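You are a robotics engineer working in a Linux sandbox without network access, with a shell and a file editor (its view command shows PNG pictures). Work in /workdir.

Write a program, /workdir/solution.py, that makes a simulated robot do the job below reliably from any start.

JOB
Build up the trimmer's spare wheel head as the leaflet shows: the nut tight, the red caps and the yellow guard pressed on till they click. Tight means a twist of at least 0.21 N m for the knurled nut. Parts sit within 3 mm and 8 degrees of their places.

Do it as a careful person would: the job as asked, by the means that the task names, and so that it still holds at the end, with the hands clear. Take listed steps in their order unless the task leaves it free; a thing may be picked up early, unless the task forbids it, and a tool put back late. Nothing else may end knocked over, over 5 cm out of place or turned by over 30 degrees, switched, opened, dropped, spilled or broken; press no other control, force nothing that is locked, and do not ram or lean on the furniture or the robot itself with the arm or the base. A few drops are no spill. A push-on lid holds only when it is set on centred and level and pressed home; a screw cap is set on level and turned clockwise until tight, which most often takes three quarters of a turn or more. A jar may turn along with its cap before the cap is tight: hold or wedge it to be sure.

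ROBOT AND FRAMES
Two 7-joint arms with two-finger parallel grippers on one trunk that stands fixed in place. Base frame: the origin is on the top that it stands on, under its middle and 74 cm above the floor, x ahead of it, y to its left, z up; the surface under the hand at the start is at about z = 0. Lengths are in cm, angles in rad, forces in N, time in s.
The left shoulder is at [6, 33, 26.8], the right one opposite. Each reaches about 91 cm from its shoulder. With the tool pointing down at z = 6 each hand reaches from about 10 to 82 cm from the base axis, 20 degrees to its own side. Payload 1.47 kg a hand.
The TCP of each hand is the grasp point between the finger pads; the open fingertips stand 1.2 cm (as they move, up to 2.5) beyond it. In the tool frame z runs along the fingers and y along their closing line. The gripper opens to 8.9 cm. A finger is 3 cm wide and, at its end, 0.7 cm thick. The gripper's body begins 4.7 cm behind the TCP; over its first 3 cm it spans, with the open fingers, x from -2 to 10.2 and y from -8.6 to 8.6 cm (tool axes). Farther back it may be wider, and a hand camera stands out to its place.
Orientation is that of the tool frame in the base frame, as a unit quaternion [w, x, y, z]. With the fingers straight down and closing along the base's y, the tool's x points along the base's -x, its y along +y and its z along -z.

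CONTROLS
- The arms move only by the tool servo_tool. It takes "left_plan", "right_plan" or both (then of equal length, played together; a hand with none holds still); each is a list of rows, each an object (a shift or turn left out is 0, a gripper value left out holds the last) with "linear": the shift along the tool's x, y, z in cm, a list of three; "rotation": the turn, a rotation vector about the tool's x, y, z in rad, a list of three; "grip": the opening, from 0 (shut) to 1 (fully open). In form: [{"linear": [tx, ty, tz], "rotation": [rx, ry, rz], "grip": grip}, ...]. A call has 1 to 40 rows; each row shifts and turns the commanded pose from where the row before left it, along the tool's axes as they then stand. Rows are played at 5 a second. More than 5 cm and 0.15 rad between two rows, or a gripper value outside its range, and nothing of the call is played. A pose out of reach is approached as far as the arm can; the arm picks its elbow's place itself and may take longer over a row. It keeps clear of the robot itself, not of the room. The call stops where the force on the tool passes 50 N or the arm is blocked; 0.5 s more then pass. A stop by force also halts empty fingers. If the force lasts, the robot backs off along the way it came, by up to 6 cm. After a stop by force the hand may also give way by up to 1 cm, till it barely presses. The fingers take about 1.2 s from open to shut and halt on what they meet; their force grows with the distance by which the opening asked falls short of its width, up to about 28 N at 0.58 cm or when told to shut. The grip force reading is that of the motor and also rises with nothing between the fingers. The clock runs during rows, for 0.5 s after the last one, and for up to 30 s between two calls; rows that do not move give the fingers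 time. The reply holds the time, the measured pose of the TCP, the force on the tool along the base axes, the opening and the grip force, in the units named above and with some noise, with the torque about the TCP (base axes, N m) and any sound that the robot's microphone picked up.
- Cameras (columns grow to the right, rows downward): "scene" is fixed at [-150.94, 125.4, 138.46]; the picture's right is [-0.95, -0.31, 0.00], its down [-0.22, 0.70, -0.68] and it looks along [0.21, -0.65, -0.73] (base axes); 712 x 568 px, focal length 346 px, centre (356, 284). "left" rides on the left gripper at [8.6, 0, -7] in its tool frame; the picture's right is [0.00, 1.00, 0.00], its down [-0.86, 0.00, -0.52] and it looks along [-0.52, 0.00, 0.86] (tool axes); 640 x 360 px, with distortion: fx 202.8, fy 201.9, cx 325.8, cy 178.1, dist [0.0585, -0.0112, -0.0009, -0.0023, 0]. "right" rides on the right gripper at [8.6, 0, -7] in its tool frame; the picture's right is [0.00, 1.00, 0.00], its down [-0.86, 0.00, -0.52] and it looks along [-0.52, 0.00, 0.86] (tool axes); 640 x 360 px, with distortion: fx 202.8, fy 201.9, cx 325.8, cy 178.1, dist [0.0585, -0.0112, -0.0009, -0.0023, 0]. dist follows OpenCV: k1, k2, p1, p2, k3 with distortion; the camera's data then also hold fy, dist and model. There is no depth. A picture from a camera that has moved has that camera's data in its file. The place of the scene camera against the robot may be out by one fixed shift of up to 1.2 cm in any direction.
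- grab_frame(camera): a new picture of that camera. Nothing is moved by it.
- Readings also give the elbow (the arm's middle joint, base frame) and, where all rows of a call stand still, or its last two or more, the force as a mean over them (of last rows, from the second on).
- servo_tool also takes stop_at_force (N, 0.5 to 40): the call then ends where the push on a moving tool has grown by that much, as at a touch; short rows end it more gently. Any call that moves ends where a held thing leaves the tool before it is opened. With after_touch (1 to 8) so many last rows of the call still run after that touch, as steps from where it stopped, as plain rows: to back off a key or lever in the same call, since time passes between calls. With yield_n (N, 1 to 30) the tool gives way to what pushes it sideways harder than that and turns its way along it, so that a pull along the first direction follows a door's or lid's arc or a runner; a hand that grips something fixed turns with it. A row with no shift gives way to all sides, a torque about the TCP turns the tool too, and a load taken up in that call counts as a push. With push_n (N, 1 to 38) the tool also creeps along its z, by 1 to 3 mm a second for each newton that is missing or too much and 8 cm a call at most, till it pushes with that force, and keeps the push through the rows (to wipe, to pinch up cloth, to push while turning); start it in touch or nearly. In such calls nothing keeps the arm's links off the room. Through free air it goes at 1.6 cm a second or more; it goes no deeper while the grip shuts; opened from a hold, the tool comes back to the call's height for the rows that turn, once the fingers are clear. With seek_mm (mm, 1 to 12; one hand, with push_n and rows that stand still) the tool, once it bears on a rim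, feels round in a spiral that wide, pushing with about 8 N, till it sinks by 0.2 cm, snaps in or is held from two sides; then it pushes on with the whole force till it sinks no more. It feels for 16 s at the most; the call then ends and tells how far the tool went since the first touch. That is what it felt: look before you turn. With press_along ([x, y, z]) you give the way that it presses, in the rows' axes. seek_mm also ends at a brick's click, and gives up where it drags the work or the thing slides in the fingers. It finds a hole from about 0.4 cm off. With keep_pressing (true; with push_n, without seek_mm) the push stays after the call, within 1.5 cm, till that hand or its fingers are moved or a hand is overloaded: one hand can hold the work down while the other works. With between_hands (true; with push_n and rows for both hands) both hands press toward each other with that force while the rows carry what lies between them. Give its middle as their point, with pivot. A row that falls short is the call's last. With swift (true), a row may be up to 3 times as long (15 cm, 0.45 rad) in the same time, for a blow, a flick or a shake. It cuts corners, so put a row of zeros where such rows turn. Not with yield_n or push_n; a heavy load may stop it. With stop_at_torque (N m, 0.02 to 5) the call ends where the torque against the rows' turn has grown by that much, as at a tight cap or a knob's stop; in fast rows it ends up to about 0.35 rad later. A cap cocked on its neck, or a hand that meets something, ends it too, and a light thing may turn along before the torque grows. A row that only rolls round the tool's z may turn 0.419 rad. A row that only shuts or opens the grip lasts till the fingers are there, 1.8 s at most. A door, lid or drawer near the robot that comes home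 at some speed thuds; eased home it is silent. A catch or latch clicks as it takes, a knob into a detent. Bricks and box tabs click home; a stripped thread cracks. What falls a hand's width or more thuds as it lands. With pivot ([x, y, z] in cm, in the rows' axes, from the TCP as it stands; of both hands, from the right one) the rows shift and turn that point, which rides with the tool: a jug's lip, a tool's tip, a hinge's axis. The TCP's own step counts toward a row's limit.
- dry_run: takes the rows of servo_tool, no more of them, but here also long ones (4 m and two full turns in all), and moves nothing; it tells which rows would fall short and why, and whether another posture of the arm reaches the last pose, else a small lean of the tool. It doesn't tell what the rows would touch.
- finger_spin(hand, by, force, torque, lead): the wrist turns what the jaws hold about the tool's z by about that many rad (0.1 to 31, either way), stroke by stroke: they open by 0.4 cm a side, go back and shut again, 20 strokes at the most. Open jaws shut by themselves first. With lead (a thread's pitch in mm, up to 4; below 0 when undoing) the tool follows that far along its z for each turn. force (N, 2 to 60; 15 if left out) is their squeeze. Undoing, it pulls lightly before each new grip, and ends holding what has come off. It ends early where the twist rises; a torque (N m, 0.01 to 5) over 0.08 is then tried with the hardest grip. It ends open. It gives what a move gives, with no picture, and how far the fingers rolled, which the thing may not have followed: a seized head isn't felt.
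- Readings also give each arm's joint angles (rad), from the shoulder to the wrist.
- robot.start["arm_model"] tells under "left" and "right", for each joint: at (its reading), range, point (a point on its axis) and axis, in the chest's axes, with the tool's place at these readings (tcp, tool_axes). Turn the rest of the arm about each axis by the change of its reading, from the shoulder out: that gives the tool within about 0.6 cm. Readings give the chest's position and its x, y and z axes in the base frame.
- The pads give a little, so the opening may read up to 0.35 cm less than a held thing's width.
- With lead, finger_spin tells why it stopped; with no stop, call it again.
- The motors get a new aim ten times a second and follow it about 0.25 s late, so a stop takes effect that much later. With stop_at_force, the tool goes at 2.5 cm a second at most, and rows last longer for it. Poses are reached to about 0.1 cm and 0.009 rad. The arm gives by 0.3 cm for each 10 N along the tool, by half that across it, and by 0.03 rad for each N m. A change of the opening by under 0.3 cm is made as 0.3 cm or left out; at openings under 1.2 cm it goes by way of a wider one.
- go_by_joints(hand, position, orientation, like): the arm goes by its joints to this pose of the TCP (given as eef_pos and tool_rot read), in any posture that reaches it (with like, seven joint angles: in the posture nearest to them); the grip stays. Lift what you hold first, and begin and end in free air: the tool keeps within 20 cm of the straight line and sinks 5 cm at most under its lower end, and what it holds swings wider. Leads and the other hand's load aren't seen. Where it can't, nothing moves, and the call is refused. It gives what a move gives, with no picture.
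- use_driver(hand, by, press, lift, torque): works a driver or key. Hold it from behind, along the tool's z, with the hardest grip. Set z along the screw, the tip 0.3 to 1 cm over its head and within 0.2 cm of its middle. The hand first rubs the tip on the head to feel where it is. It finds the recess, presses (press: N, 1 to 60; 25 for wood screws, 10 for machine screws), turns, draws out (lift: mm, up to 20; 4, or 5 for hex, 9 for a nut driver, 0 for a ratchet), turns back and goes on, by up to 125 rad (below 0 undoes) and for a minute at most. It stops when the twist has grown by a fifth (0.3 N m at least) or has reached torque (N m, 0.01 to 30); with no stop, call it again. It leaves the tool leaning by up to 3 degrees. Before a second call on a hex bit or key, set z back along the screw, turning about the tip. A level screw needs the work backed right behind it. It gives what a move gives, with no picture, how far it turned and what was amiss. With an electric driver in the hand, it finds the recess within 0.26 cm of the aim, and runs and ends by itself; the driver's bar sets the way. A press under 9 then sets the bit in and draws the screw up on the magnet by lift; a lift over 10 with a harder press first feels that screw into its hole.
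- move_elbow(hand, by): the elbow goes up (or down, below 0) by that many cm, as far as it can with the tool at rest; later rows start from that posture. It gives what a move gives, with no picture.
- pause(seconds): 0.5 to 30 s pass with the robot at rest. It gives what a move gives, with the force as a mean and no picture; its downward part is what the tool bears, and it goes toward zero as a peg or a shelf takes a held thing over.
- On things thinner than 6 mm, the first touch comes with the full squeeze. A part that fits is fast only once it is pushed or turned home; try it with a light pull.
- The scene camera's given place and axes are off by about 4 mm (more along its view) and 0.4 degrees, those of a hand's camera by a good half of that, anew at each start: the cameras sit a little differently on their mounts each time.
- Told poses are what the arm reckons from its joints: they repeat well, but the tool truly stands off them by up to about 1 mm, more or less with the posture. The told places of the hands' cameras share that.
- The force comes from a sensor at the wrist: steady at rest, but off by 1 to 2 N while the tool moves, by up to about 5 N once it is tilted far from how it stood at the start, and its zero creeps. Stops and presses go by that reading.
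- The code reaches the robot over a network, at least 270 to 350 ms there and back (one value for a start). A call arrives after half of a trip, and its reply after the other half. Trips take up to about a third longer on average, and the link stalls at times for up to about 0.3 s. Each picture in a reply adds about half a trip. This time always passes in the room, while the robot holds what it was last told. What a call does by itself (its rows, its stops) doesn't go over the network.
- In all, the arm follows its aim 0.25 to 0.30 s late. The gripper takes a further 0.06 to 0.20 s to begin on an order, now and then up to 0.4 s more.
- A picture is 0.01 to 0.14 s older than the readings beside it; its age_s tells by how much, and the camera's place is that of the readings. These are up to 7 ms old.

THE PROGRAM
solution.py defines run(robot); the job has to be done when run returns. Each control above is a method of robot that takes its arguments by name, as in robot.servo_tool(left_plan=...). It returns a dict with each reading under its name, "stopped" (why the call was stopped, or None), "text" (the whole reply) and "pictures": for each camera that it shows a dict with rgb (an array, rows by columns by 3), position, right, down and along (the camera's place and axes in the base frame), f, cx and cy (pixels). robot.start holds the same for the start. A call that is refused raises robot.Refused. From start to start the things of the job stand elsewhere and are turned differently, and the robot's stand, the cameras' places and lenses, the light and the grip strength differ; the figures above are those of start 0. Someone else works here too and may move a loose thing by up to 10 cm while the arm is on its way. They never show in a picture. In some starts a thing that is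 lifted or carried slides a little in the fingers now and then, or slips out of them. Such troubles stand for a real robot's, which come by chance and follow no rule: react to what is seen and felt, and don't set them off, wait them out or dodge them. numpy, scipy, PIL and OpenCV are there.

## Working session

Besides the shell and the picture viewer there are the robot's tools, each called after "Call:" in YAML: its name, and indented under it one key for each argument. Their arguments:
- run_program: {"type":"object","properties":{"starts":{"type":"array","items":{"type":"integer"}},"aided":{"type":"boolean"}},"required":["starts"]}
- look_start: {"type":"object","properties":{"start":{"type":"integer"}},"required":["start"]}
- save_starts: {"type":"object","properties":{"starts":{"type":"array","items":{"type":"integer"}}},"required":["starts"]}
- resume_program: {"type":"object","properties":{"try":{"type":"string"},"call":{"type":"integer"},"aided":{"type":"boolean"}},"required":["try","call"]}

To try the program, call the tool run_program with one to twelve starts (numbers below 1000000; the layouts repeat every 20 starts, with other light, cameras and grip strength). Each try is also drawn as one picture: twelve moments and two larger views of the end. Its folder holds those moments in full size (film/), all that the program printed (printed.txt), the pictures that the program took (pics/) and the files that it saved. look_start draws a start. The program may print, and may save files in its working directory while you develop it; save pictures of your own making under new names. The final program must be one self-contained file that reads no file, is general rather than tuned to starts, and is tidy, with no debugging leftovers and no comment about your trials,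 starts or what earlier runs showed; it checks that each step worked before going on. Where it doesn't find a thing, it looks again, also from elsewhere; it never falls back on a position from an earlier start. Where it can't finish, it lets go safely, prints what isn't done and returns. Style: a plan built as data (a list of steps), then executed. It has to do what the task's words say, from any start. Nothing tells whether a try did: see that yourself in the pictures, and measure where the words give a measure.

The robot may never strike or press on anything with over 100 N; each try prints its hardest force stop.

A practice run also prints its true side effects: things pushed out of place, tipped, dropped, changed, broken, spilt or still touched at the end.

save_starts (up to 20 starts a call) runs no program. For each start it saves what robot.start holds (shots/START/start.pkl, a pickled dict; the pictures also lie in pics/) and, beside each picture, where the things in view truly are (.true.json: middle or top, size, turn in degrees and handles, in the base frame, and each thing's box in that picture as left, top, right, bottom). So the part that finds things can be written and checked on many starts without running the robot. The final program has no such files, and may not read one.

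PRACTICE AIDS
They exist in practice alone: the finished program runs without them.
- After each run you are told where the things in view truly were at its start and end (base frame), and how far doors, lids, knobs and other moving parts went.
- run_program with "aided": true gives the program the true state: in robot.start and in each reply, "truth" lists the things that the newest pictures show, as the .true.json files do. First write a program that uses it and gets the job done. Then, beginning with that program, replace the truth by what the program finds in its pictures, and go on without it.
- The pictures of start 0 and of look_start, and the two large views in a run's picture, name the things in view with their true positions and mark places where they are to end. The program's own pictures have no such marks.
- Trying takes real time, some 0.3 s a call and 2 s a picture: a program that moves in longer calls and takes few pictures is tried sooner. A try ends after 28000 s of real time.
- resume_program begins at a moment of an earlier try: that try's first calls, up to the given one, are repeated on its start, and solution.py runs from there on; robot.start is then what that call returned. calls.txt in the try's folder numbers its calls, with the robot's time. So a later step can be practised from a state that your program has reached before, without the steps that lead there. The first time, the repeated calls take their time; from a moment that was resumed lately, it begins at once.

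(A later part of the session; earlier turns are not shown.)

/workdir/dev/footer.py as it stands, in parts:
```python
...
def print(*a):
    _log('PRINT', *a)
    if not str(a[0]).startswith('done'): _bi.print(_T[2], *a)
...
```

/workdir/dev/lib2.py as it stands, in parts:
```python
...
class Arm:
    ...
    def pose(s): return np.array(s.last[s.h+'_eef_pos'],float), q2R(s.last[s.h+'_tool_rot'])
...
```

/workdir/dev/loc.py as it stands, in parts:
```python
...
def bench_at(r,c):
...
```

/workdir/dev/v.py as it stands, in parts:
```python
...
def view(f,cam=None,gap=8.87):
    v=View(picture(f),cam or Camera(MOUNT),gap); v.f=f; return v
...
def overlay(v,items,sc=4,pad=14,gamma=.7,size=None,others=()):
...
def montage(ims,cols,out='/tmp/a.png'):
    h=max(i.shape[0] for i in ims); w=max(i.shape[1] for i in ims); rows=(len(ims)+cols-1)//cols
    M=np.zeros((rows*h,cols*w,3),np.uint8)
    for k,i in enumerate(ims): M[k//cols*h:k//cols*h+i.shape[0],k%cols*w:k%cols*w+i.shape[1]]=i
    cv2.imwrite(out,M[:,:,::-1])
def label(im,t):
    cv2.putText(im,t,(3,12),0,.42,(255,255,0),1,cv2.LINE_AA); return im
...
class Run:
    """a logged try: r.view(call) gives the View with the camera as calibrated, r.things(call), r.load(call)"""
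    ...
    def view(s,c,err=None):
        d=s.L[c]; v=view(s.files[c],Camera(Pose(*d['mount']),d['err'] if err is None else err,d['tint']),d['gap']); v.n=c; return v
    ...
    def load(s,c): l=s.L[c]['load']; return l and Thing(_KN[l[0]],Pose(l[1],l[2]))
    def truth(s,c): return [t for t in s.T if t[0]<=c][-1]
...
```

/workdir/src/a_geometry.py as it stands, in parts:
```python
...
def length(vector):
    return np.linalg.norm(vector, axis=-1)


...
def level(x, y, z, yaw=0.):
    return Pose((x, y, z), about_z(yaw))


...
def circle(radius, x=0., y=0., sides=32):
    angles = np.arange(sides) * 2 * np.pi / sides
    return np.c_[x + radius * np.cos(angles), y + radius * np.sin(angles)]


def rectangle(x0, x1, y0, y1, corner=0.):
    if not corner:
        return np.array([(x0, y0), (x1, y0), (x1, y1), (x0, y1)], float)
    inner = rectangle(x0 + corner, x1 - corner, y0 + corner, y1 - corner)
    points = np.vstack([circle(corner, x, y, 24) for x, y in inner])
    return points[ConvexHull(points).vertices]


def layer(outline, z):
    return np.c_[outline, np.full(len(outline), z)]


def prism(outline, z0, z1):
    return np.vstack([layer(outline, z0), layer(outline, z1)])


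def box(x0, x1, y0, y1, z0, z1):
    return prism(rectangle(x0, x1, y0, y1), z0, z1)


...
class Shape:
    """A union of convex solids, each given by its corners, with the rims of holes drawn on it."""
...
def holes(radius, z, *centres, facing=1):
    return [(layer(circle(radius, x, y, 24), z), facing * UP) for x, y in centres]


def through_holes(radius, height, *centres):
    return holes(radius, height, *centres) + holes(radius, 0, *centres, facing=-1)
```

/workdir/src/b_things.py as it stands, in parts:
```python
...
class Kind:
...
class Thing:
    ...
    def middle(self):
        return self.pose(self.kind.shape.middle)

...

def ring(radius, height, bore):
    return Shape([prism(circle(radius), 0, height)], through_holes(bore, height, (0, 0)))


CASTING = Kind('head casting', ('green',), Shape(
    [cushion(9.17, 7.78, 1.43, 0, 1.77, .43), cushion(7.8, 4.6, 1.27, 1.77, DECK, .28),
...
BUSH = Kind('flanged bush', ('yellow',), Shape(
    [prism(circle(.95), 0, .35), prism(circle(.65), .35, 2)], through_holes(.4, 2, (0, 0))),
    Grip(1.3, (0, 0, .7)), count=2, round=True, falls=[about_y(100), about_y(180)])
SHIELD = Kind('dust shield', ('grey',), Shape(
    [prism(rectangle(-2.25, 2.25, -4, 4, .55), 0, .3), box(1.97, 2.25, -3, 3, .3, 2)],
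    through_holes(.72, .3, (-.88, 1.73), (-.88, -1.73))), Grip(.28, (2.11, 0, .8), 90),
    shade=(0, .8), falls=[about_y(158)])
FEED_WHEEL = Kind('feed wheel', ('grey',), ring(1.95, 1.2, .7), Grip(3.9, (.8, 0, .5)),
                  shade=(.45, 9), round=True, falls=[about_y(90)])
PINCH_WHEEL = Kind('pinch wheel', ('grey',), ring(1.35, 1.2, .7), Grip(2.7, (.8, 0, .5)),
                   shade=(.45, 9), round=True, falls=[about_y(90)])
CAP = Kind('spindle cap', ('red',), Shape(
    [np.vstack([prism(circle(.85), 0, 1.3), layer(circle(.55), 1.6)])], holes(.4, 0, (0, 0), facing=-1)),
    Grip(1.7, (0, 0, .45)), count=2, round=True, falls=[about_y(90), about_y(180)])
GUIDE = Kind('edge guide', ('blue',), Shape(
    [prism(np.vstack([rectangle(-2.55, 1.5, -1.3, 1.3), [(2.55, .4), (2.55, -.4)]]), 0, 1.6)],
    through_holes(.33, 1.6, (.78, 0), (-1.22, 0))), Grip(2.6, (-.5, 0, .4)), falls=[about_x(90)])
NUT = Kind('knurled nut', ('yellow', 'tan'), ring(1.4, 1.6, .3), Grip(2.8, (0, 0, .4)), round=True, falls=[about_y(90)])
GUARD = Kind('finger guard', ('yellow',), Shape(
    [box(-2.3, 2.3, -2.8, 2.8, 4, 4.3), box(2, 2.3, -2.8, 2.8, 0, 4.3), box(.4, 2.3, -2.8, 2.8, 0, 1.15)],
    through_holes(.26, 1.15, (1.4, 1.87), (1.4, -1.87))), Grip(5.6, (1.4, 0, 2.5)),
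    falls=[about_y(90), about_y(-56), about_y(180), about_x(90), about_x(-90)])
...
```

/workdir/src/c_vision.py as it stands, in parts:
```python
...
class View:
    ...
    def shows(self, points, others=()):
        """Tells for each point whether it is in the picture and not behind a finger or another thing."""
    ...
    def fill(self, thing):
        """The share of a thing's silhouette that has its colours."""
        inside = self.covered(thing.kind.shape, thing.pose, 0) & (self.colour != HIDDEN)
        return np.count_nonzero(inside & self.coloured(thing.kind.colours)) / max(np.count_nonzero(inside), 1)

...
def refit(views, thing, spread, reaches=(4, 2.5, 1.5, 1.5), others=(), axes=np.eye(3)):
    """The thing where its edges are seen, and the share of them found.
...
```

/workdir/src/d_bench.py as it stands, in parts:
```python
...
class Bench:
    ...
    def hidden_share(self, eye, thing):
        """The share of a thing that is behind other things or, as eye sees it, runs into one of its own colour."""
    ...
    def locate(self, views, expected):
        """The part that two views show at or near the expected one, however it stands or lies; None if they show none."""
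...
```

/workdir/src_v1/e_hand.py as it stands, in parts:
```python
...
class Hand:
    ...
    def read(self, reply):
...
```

View /tmp/a.png

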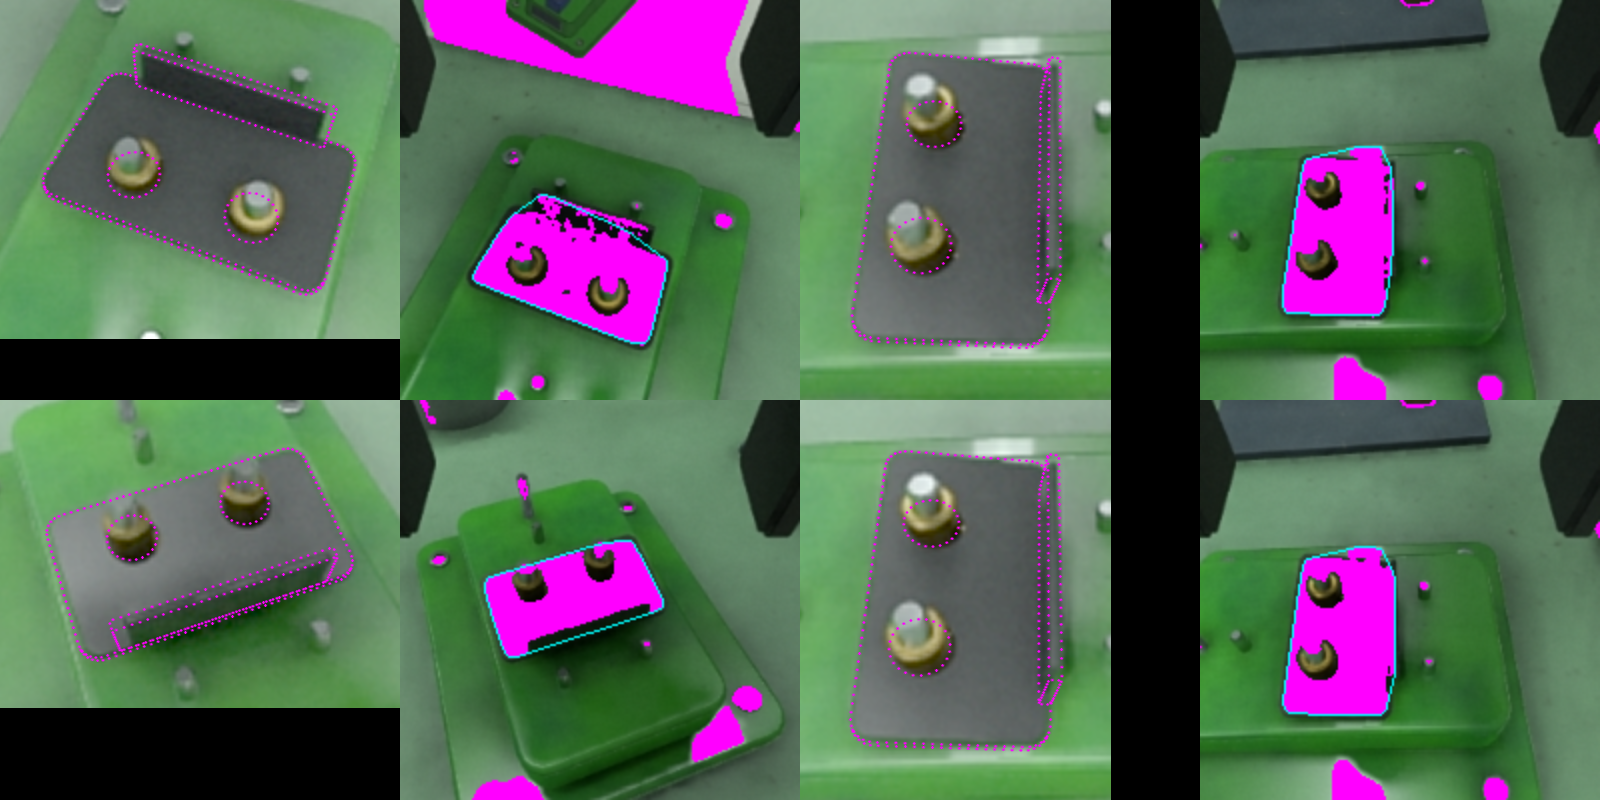

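```bash
cd /workdir && cat > dev/dims.py <<'E'
# fit part dimensions on logged inspections:  dims.py kind run_start...
import sys; _a=sys.argv[1:]; __name__='x'
exec(open('/workdir/dev/loc.py').read())
def rring(r,h,b,c): return Shape([np.vstack([layer(circle(r),0),layer(circle(r),h-c),layer(circle(r-c*.3),h-c*.3),layer(circle(r-c),h)])],through_holes(b,h,(0,0)))
M={
'shield':(SHIELD,dict(a=2.25,b=4,c=.55,t=.2,l0=2.0,l1=2.25,lw=3,h=1.9,hr=.72,hx=-.88,hy=1.73),
  lambda a,b,c,t,l0,l1,lw,h,hr,hx,hy:Shape([prism(rectangle(-a,a,-b,b,c),0,t),box(l0,l1,-lw,lw,t,h)],through_holes(hr,t,(hx,hy),(hx,-hy)))),
'bush':(BUSH,dict(R=.95,f=.35,r=.65,h=1.95,b=.4),lambda R,f,r,h,b:Shape([prism(circle(R),0,f),prism(circle(r),f,h)],through_holes(b,h,(0,0)))),
'feed':(FEED_WHEEL,dict(r=1.95,h=1.2,b=.7),lambda r,h,b:ring(r,h,b)),
'pinch':(PINCH_WHEEL,dict(r=1.35,h=1.2,b=.7),lambda r,h,b:ring(r,h,b)),
'nut':(NUT,dict(r=1.4,h=1.6,b=.3),lambda r,h,b:ring(r,h,b)),
'cap':(CAP,dict(r=.85,s=1.3,r2=.55,h=1.6),lambda r,s,r2,h:Shape([np.vstack([prism(circle(r),0,s),layer(circle(r2),h)])],holes(.4,0,(0,0),facing=-1))),
'guide':(GUIDE,dict(a=2.55,w=1.3,s=1.5,p=.4,h=1.6,r=.33,x1=.78,x2=-1.22),lambda a,w,s,p,h,r,x1,x2:Shape([prism(np.vstack([rectangle(-a,s,-w,w),[(a,p),(a,-p)]]),0,h)],through_holes(r,h,(x1,0),(x2,0)))),
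'guard':(GUARD,dict(a=2.3,w=2.8,h=4.3,t=.3,wt=.3,bx=.4,bh=1.15,bw=2.8,r=.26,hx=1.4,hy=1.87),lambda a,w,h,t,wt,bx,bh,bw,r,hx,hy:Shape([box(-a,a,-w,w,h-t,h),box(a-wt,a,-w,w,0,h),box(bx,a,-bw,bw,0,bh)],through_holes(r,bh,(hx,hy),(hx,-hy)))),
}
def instances(kind,runs,far=23,most=14):
    out=[]
    for rs in runs:
        r=Run(*map(int,rs.split('_'))); seen=[]
        for l in r.log:
            if '> inspect' in l:
                c0=int(l[1:4]); cs=[c for c in r.calls if c>c0][:3]
                if len(cs)<3: continue
                B=bench_at(r,cs[2]); vs=None
                for t in B.loose:
                    if t.kind is kind:
                        vs=vs or [r.view(c) for c in cs[:2]]
                        key=np.r_[t.middle,vs[0].camera.p/4]
                        if all(length(v.camera.p-t.middle)<far and B.hidden_share(v.camera.p,t)<(.25 if t.middle[2]>4 else .03) and v.shows(t.corners).all() and v.fill(t)>.4 for v in vs) and not any(length(key-k)<1 for k in seen):
                            seen.append(key); f=B.locate(vs,t) if kind is not SHIELD else refit(vs,t,[.3,.3,.4,.1,.1,.1],(8,6,4,2.5,1.5))[0]
                            if f: out.append([vs,f,(rs,cs[0])])
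    return sorted(out,key=lambda i:length(i[0][0].camera.p-i[1].middle))[:most]
if _a:
  kind,th,mk=M[_a[0]]; I=instances(kind,_a[1:]); print(len(I),[i[2] for i in I])
  def ev(th,keep=False):
    k=Kind(kind.name,kind.colours,mk(**th)); S=[]
    for i in I:
        lean=.03 if kind is SHIELD else .003
        t,s=refit(i[0],Thing(k,i[1].pose),[.1,.1,.1,lean,lean,.05],(2,1.5)); S.append(s)
        if keep: i[1]=t
    return np.mean(S)
  best=ev(th,True); print('start',round(best,3))
  for step in (.1,.05,.05,.025):
    for p in th:
        for sg in (1,-1):
            ok=False
            while True:
                t2={**th,p:round(th[p]+sg*step,3)}
                try: s=ev(t2)
                except Exception: break
                if s>best+.001: th=t2; best=ev(th,True); ok=True
                else: break
            if ok: break
  print(_a[0],round(best,3),th,'z',np.round([i[1].pose.p[2] for i in I],2))
  ims=[overlay(v,[(i[1].kind.shape,i[1].pose)],size=330,pad=6,gamma=.55) for i in I[:3] for v in i[0]]
  montage(ims,6,f'/tmp/d_{_a[0]}.png')
E
(for k in shield bush feed nut; do python3 dev/dims.py $k 13_0 13_3 13_7 2>&1 | tail -3; done) > /tmp/o1 & (for k in guard guide pinch cap; do python3 dev/dims.py $k 13_0 13_3 13_7 2>&1 | tail -3; done) > /tmp/o2; wait; cat /tmp/o1 /tmp/o2 | cut -c1-300; python3 -c "
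exec(open('dev/v.py').read())
montage([cv2.imread(f'/tmp/d_{k}.png')[:,:,::-1] for k in ('shield','guard','guide','nut')],1)"
```

```text
4 [('13_3', 138), ('13_3', 268), ('13_3', 164), ('13_3', 193)]
start 0.591
shield 0.647 {'a': 2.25, 'b': 4.025, 'c': 0.55, 't': 0.15, 'l0': 2.0, 'l1': 2.275, 'lw': 2.75, 'h': 1.875, 'hr': 0.47, 'hx': -0.88, 'hy': 1.48} z [1.76 0.06 5.08 5.17]
10 [('13_7', 31), ('13_3', 35), ('13_0', 33), ('13_0', 69), ('13_3', 82), ('13_3', 111), ('13_3', 61), ('13_0', 52), ('13_7', 76), ('13_7', 58)]
start 0.657
bush 0.659 {'R': 0.95, 'f': 0.35, 'r': 0.625, 'h': 1.95, 'b': 0.4} z [0.89 0.03 0.01 0.01 0.   0.89 0.94 0.89 0.02 0.06]
5 [('13_3', 61), ('13_0', 52), ('13_3', 319), ('13_3', 339), ('13_7', 31)]
start 0.542
feed 0.689 {'r': 1.9, 'h': 1.275, 'b': 0.675} z [0.81 0.77 0.83 0.86 0.86]
4 [('13_0', 52), ('13_0', 98), ('13_3', 390), ('13_7', 31)]
start 0.489
nut 0.624 {'r': 1.3, 'h': 1.775, 'b': 0.3} z [0.74 0.64 0.8  0.78]
2 [('13_3', 466), ('13_3', 409)]
start 0.572
guard 0.665 {'a': 2.3, 'w': 2.8, 'h': 4.2, 't': 0.05, 'wt': 0.4, 'bx': 0.35, 'bh': 1.25, 'bw': 2.8, 'r': 0.16, 'hx': 1.4, 'hy': 1.87} z [0.94 0.98]
2 [('13_3', 409), ('13_3', 466)]
start 0.778
guide 0.808 {'a': 2.55, 'w': 1.3, 's': 1.525, 'p': 0.425, 'h': 1.575, 'r': 0.305, 'x1': 0.855, 'x2': -1.145} z [0.93 0.91]
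6 [('13_0', 98), ('13_0', 143), ('13_7', 31), ('13_3', 111), ('13_3', 364), ('13_3', 339)]
start 0.506
pinch 0.728 {'r': 1.275, 'h': 1.3, 'b': 0.675} z [0.88 0.79 0.83 0.8  0.82 0.89]
6 [('13_3', 61), ('13_3', 421), ('13_0', 118), ('13_3', 339), ('13_7', 31), ('13_3', 319)]
start 0.725
cap 0.798 {'r': 0.85, 's': 1.225, 'r2': 0.425, 'h': 1.6} z [0.99 0.99 1.08 0.99 0.94 0.98]
```

View /tmp/a.png

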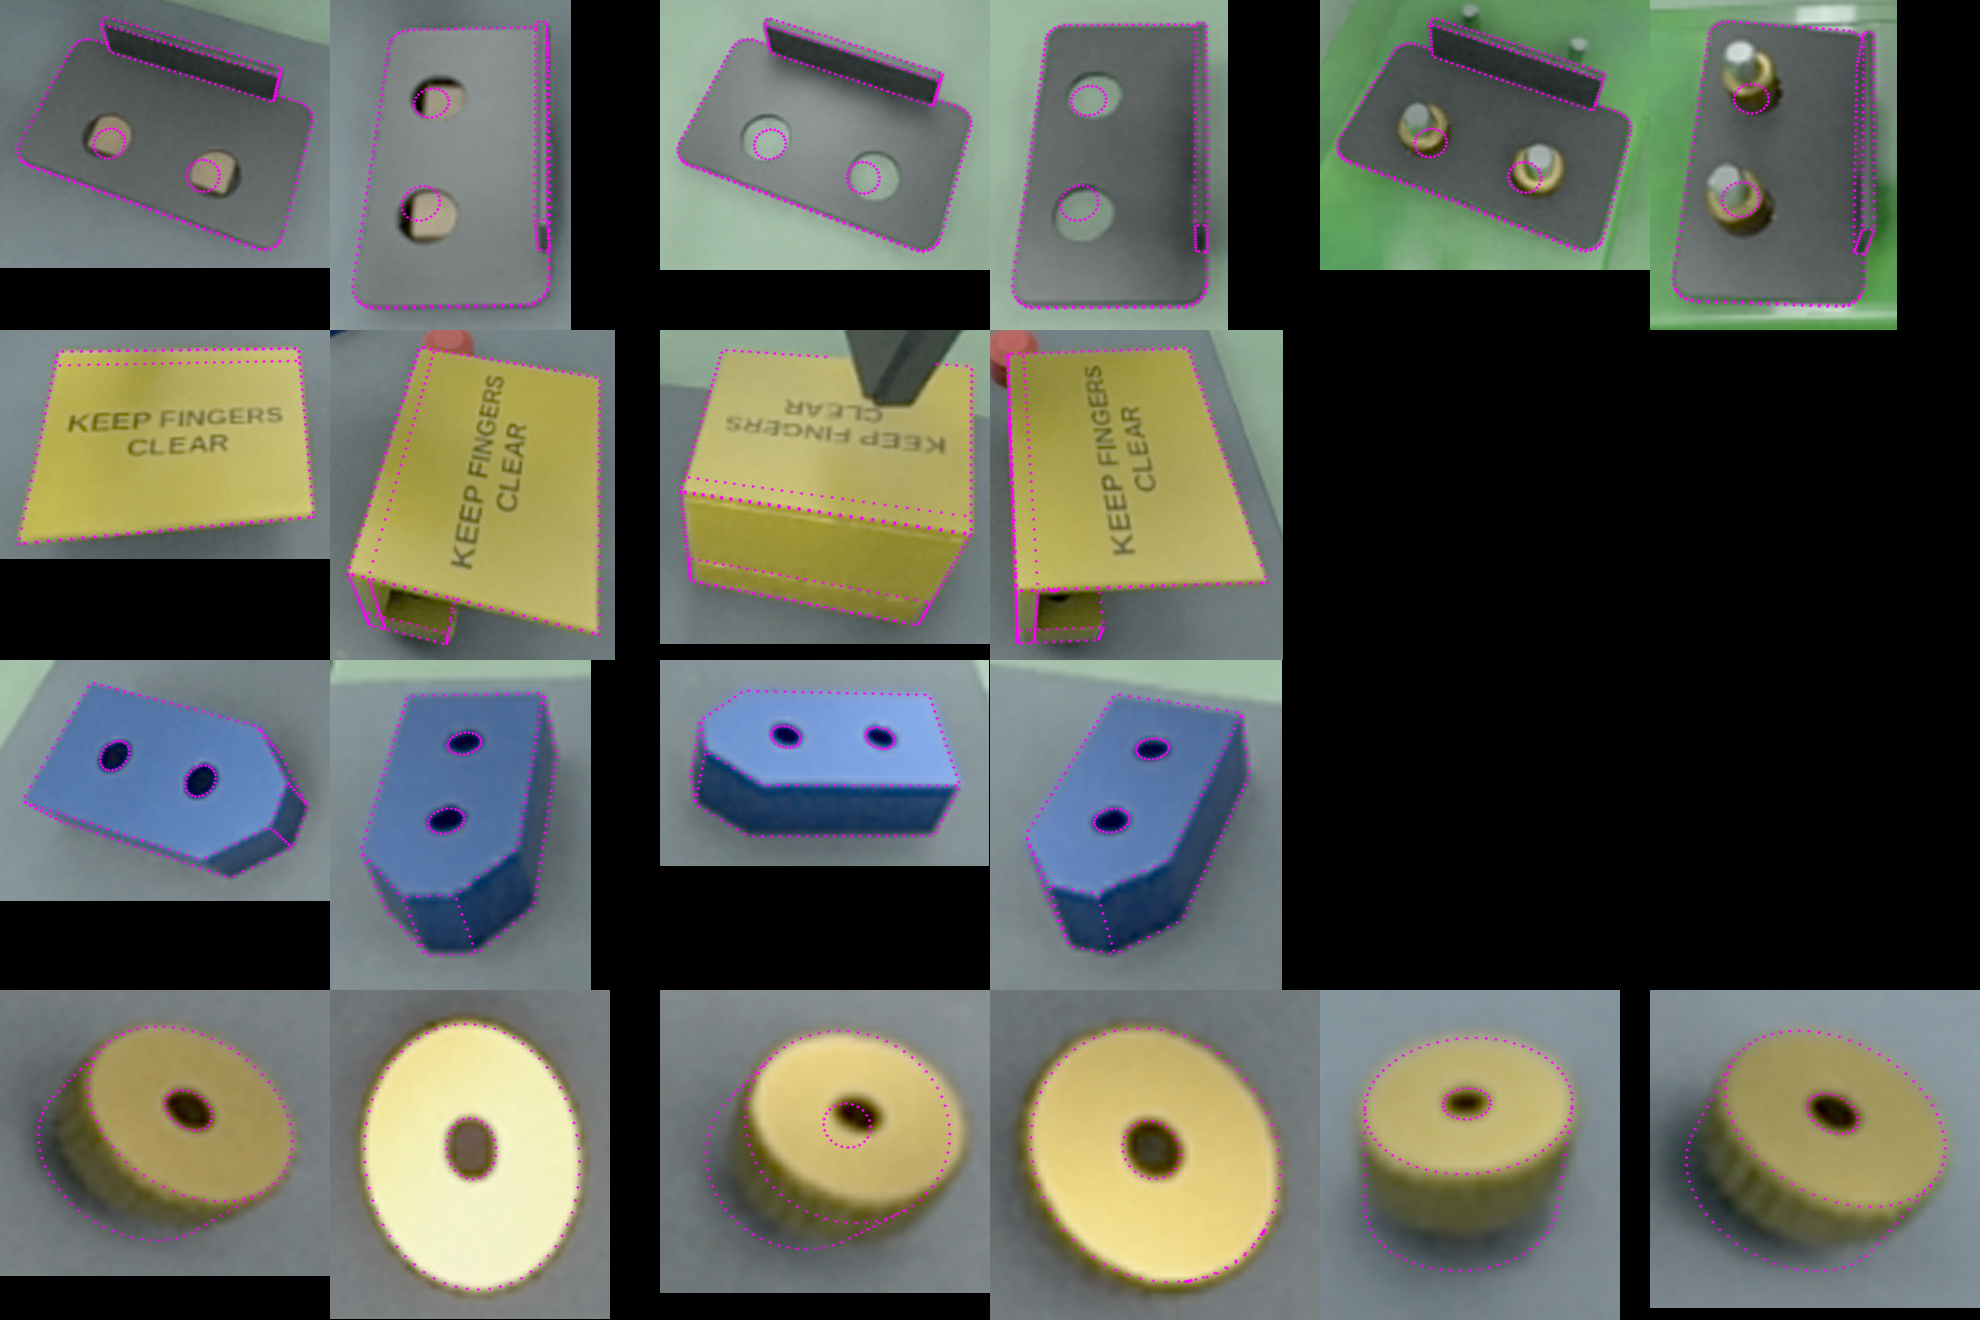

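```bash
cd /workdir && python3 - <<'E'
def sub(f,a,b,cnt=1):
    s=open(f).read(); assert a in s,(f,a); open(f,'w').write(s.replace(a,b,cnt))
def between(f,a,b,new):
    s=open(f).read(); i=s.index(a); j=s.index(b,i) if b else len(s); open(f,'w').write(s[:i]+new+s[j:])
B='src/b_things.py'
between(B,"def ring(","CASTING = Kind",'''def ring(radius, height, bore, chamfer=.1):
    body = np.vstack([prism(circle(radius), chamfer, height - chamfer), prism(circle(radius - chamfer), 0, height)])
    return Shape([body], through_holes(bore, height, (0, 0)) + through_holes(radius - chamfer, height, (0, 0)))


''')
D='dev/dims.py'
between(D,"'shield':","'cap':","""'shield':(SHIELD,dict(a=2.25,b=4,t=.15,l0=2.0,l1=2.27,lw=2.75,h=1.9,hx=-.85),
  lambda a,b,t,l0,l1,lw,h,hx:Shape([prism(rectangle(-a,a,-b,b,.55),0,t),box(l0,l1,-lw,lw,t,h)],through_holes(.73,t,(hx,1.728),(hx,-1.728)))),
'bush':(BUSH,dict(R=.95,f=.3,r=.64,c=.1,b=.4,h=2),lambda R,f,r,c,b,h:Shape([np.vstack([prism(circle(R),c,f),prism(circle(R-c),0,f+c)]),np.vstack([prism(circle(r),f+c,h-c),layer(circle(r-c),h)])],through_holes(b,h,(0,0)))),
'feed':(FEED_WHEEL,dict(r=1.95,c=.1,b=.675),lambda r,c,b:ring(r,1.2,b,c)),
'pinch':(PINCH_WHEEL,dict(r=1.35,c=.1,b=.675),lambda r,c,b:ring(r,1.2,b,c)),
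'nut':(NUT,dict(r=1.4,c=.1,b=.3),lambda r,c,b:ring(r,1.6,b,c)),
""")
E
(for k in shield bush feed; do python3 dev/dims.py $k 13_0 13_3 13_7 2>&1 | tail -2; done) > /tmp/o1 & (for k in nut pinch; do python3 dev/dims.py $k 13_0 13_3 13_7 2>&1 | tail -2; done) > /tmp/o2; wait; cat /tmp/o1 /tmp/o2 | cut -c1-300; python3 -c "
exec(open('dev/v.py').read())
montage([cv2.imread(f'/tmp/d_{k}.png')[::,:,::-1] for k in ('shield','bush','feed','nut')],1); cv2.imwrite('/tmp/a.png',cv2.resize(cv2.imread('/tmp/a.png'),None,fx=.75,fy=.75,interpolation=cv2.INTER_AREA))"
```

```text
start 0.634
shield 0.672 {'a': 2.25, 'b': 4.025, 't': 0.125, 'l0': 2.0, 'l1': 2.27, 'lw': 2.75, 'h': 1.85, 'hx': -0.75} z [1.79 0.08 5.12 5.2 ]
start 0.642
bush 0.671 {'R': 0.95, 'f': 0.375, 'r': 0.64, 'c': 0.05, 'b': 0.4, 'h': 2} z [ 0.87  0.   -0.02 -0.02 -0.05  0.87  0.92  0.86 -0.03  0.01]
start 0.605
feed 0.699 {'r': 1.925, 'c': 0.025, 'b': 0.675} z [0.86 0.83 0.89 0.93 0.92]
start 0.586
nut 0.586 {'r': 1.4, 'c': 0.1, 'b': 0.3} z [0.91 1.02 0.94 0.91]
start 0.634
pinch 0.765 {'r': 1.275, 'c': 0.0, 'b': 0.675} z [0.98 0.93 0.89 0.88 0.92 0.97]
```

View /tmp/a.png

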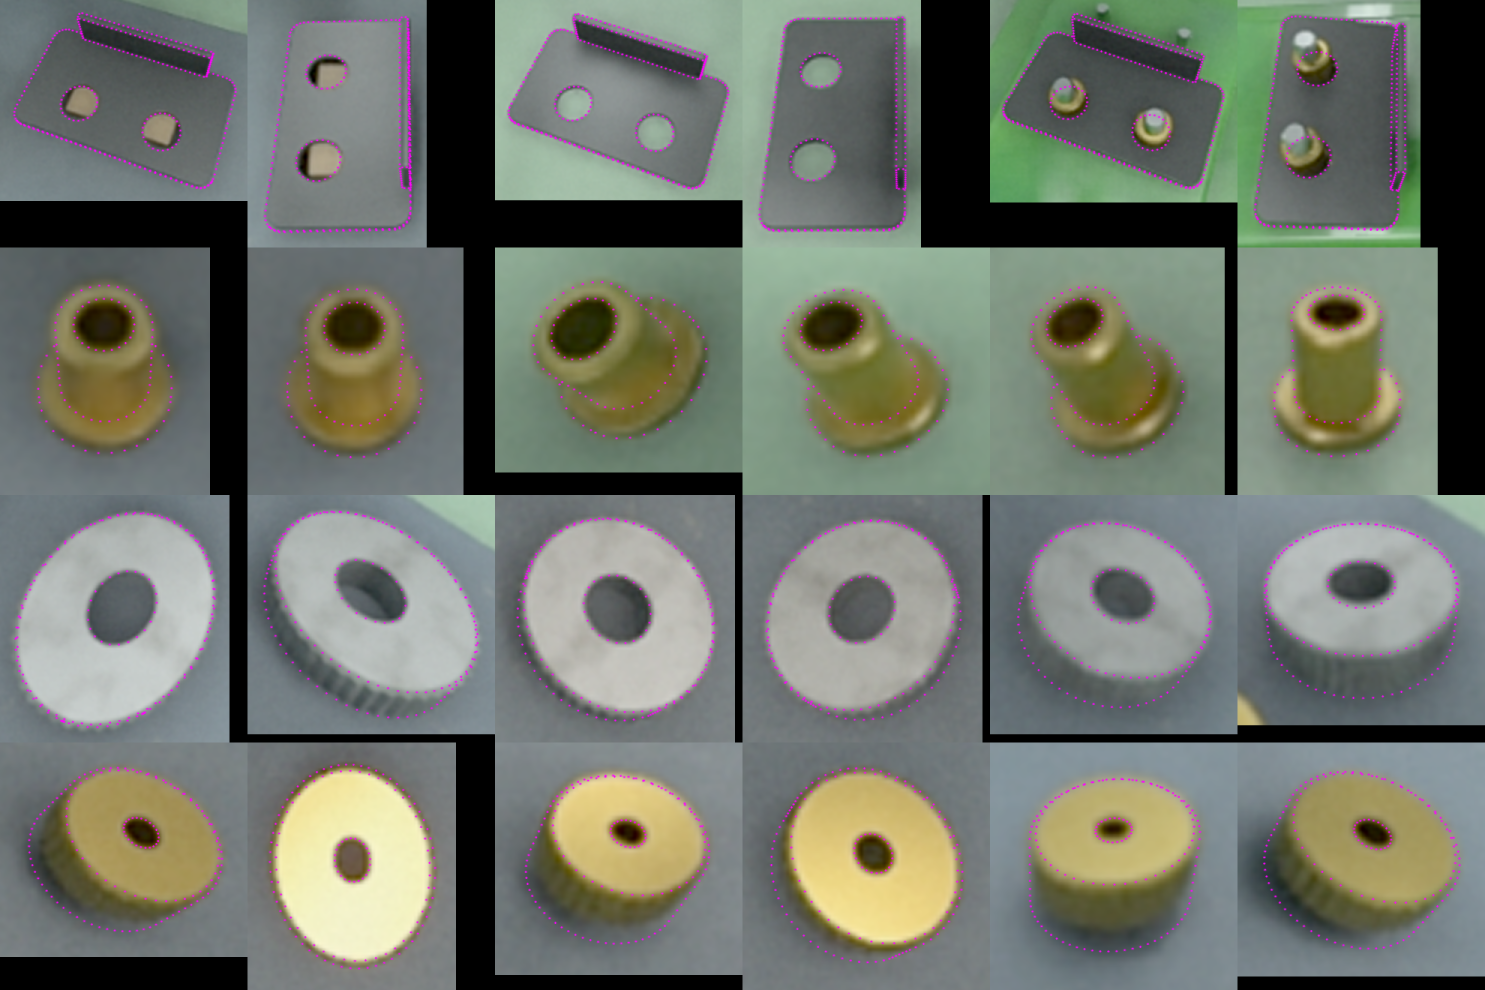

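```bash
cd /workdir && python3 - <<'E'
exec(open('dev/v.py').read())
C=[]
for s in (0,3,7):
    r=Run(13,s)
    for c in r.calls:
        n=[t for t in r.truth(c)[6] if t[0]=='knurled nut']
        if not n: continue
        d=json.load(open(r.files[c][:-4]+'.json')); ray=np.array(n[0][1])-d['position']
        if length(ray)<32: C.append((np.degrees(np.arcsin(-ray[2]/length(ray))),length(ray),r,c,n[0][1]))
ims=[]
for el,d,r,c,p in sorted(C,key=lambda x:x[0]+x[1]*.5):
    v=r.view(c); t=Thing(NUT,level(p[0],p[1],p[2]-.8))
    if v.shows(t.corners).all() and v.fill(t)>.4:
        ims.append(label(overlay(v,[(Shape([prism(circle(1.35,sides=12),0,1.6)],spacing=1),t.pose)],size=300,pad=6,gamma=.45),f'{el:.0f} {d:.0f}'))
        if len(ims)==5: break
montage(ims,5)
E
grep -n -i "spin\|nut" runs/006_start0/calls.txt runs/007_start0/calls.txt runs/00[67]_start0/printed.txt | cut -c1-330 | head -30
```

```text
runs/006_start0/calls.txt:131:131 366.9 s finger_spin
runs/006_start0/calls.txt:133:133 430.2 s finger_spin
runs/006_start0/calls.txt:135:135 476.3 s finger_spin
runs/006_start0/calls.txt:137:137 489.4 s finger_spin
runs/006_start0/calls.txt:139:139 513.7 s finger_spin
runs/006_start0/printed.txt:65:===== spindle cap {'name': 'spindle cap', 'centre': [28.5, 38.7, 1.7], 'size': [1.7, 1.7, 1.6], 'yaw': 148.0, 'tilt': 0, 'foot_top_z': [0.9, 2.5]}
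runs/006_start0/printed.txt:69:{'name': 'spindle cap', 'centre': [32.8, 8.6, 8.8], 'size': [1.7, 1.7, 1.6], 'yaw': 148.0, 'tilt': 0, 'foot_top_z': [8.0, 9.6]}
runs/006_start0/printed.txt:83:{'name': 'spindle cap', 'centre': [33.0, 8.4, 7.5], 'size': [1.7, 1.7, 1.6], 'yaw': 147.0, 'tilt': 0, 'foot_top_z': [6.7, 8.3]}
runs/006_start0/printed.txt:85:===== spindle cap {'name': 'spindle cap', 'centre': [27.5, -15.3, 1.7], 'size': [1.7, 1.7, 1.6], 'yaw': -151.0, 'tilt': 0, 'foot_top_z': [0.9, 2.5]}
runs/006_start0/printed.txt:91:{'name': 'spindle cap', 'centre': [32.9, 5.2, 8.9], 'size': [1.7, 1.7, 1.6], 'yaw': -151.0, 'tilt': 0, 'foot_top_z': [8.1, 9.7]}
runs/006_start0/printed.txt:105:{'name': 'spindle cap', 'centre': [33.0, 5.0, 7.4], 'size': [1.7, 1.7, 1.6], 'yaw': -151.0, 'tilt': 0, 'foot_top_z': [6.6, 8.2]}
runs/006_start0/printed.txt:121:===== knurled nut {'name': 'knurled nut', 'centre': [29.9, -20.0, 1.7], 'size': [2.8, 2.8, 1.6], 'yaw': -94.0, 'tilt': 0, 'foot_top_z': [0.9, 2.5]}
runs/006_start0/printed.txt:128:{'name': 'knurled nut', 'centre': [27.2, 6.6, 8.8], 'size': [2.8, 2.8, 1.6], 'yaw': -95.0, 'tilt': 1, 'foot_top_z': [8.0, 9.6]}
runs/006_start0/printed.txt:132:{'name': 'knurled nut', 'centre': [27.2, 6.6, 8.1], 'size': [2.8, 2.8, 1.6], 'yaw': -95.0, 'tilt': 1, 'foot_top_z': [7.3, 9.0]}
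runs/006_start0/printed.txt:133:spin           t=366.9 p=[27.09  6.31  9.82] dr=[ -0.3  -3.  112.2] F=[-0.2, 0.1, 0.3] M=[-0.01, -0.04, 0.0] gap=4.29 gf=0.1 ['fingers rolled: 20.001', 'strokes: 7']
runs/006_start0/printed.txt:134:{'name': 'knurled nut', 'centre': [27.2, 6.4, 7.4], 'size': [2.8, 2.8, 1.6], 'yaw': -166.0, 'tilt': 0, 'foot_top_z': [6.6, 8.2]}
runs/006_start0/printed.txt:135:spin           t=430.2 p=[27.06  6.29  9.52] dr=[ 0.  -3.3 91.8] F=[-0.3, 0.4, 0.5] M=[-0.06, -0.06, 0.0] gap=4.15 gf=0.1 ['fingers rolled: 16.057', 'strokes: 6']
runs/006_start0/printed.txt:136:{'name': 'knurled nut', 'centre': [27.2, 6.4, 7.1], 'size': [2.8, 2.8, 1.6], 'yaw': -13.0, 'tilt': 0, 'foot_top_z': [6.3, 7.9]}
runs/006_start0/printed.txt:137:spin           t=476.3 p=[27.09  6.32  9.33] dr=[  2.7   0.8 -92.8] F=[-0.4, 0.3, 0.3] M=[-0.06, -0.06, 0.0] gap=4.15 gf=0.0 ['fingers rolled: 6.318', 'strokes: 5', 'stopped: the twist at the wrist rose to the torque asked for']
runs/006_start0/printed.txt:138:{'name': 'knurled nut', 'centre': [27.2, 6.4, 7.0], 'size': [2.8, 2.8, 1.6], 'yaw': -17.0, 'tilt': 0, 'foot_top_z': [6.2, 7.8]}
runs/006_start0/printed.txt:139:spin           t=489.4 p=[27.11  6.34  9.3 ] dr=[  2.4   1.2 -94.7] F=[-0.2, 0.4, 0.4] M=[-0.08, -0.05, 0.01] gap=4.15 gf=0.0 ['fingers rolled: 0.0', 'strokes: 2', 'stopped: the twist at the wrist rose to the torque asked for']
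runs/006_start0/printed.txt:140:{'name': 'knurled nut', 'centre': [27.2, 6.4, 7.0], 'size': [2.8, 2.8, 1.6], 'yaw': -18.0, 'tilt': 0, 'foot_top_z': [6.2, 7.8]}
runs/006_start0/printed.txt:141:spin           t=513.7 p=[27.02  6.28  9.27] dr=[   2.4    2.4 -157.7] F=[-0.3, 0.5, 0.2] M=[-0.08, -0.06, -0.02] gap=4.15 gf=0.2 ['fingers rolled: 1.03', 'strokes: 4', 'stopped: the twist at the wrist rose to the torque asked for']
runs/006_start0/printed.txt:142:{'name': 'knurled nut', 'centre': [27.2, 6.4, 7.0], 'size': [2.8, 2.8, 1.6], 'yaw': -19.0, 'tilt': 0, 'foot_top_z': [6.2, 7.8]}
```

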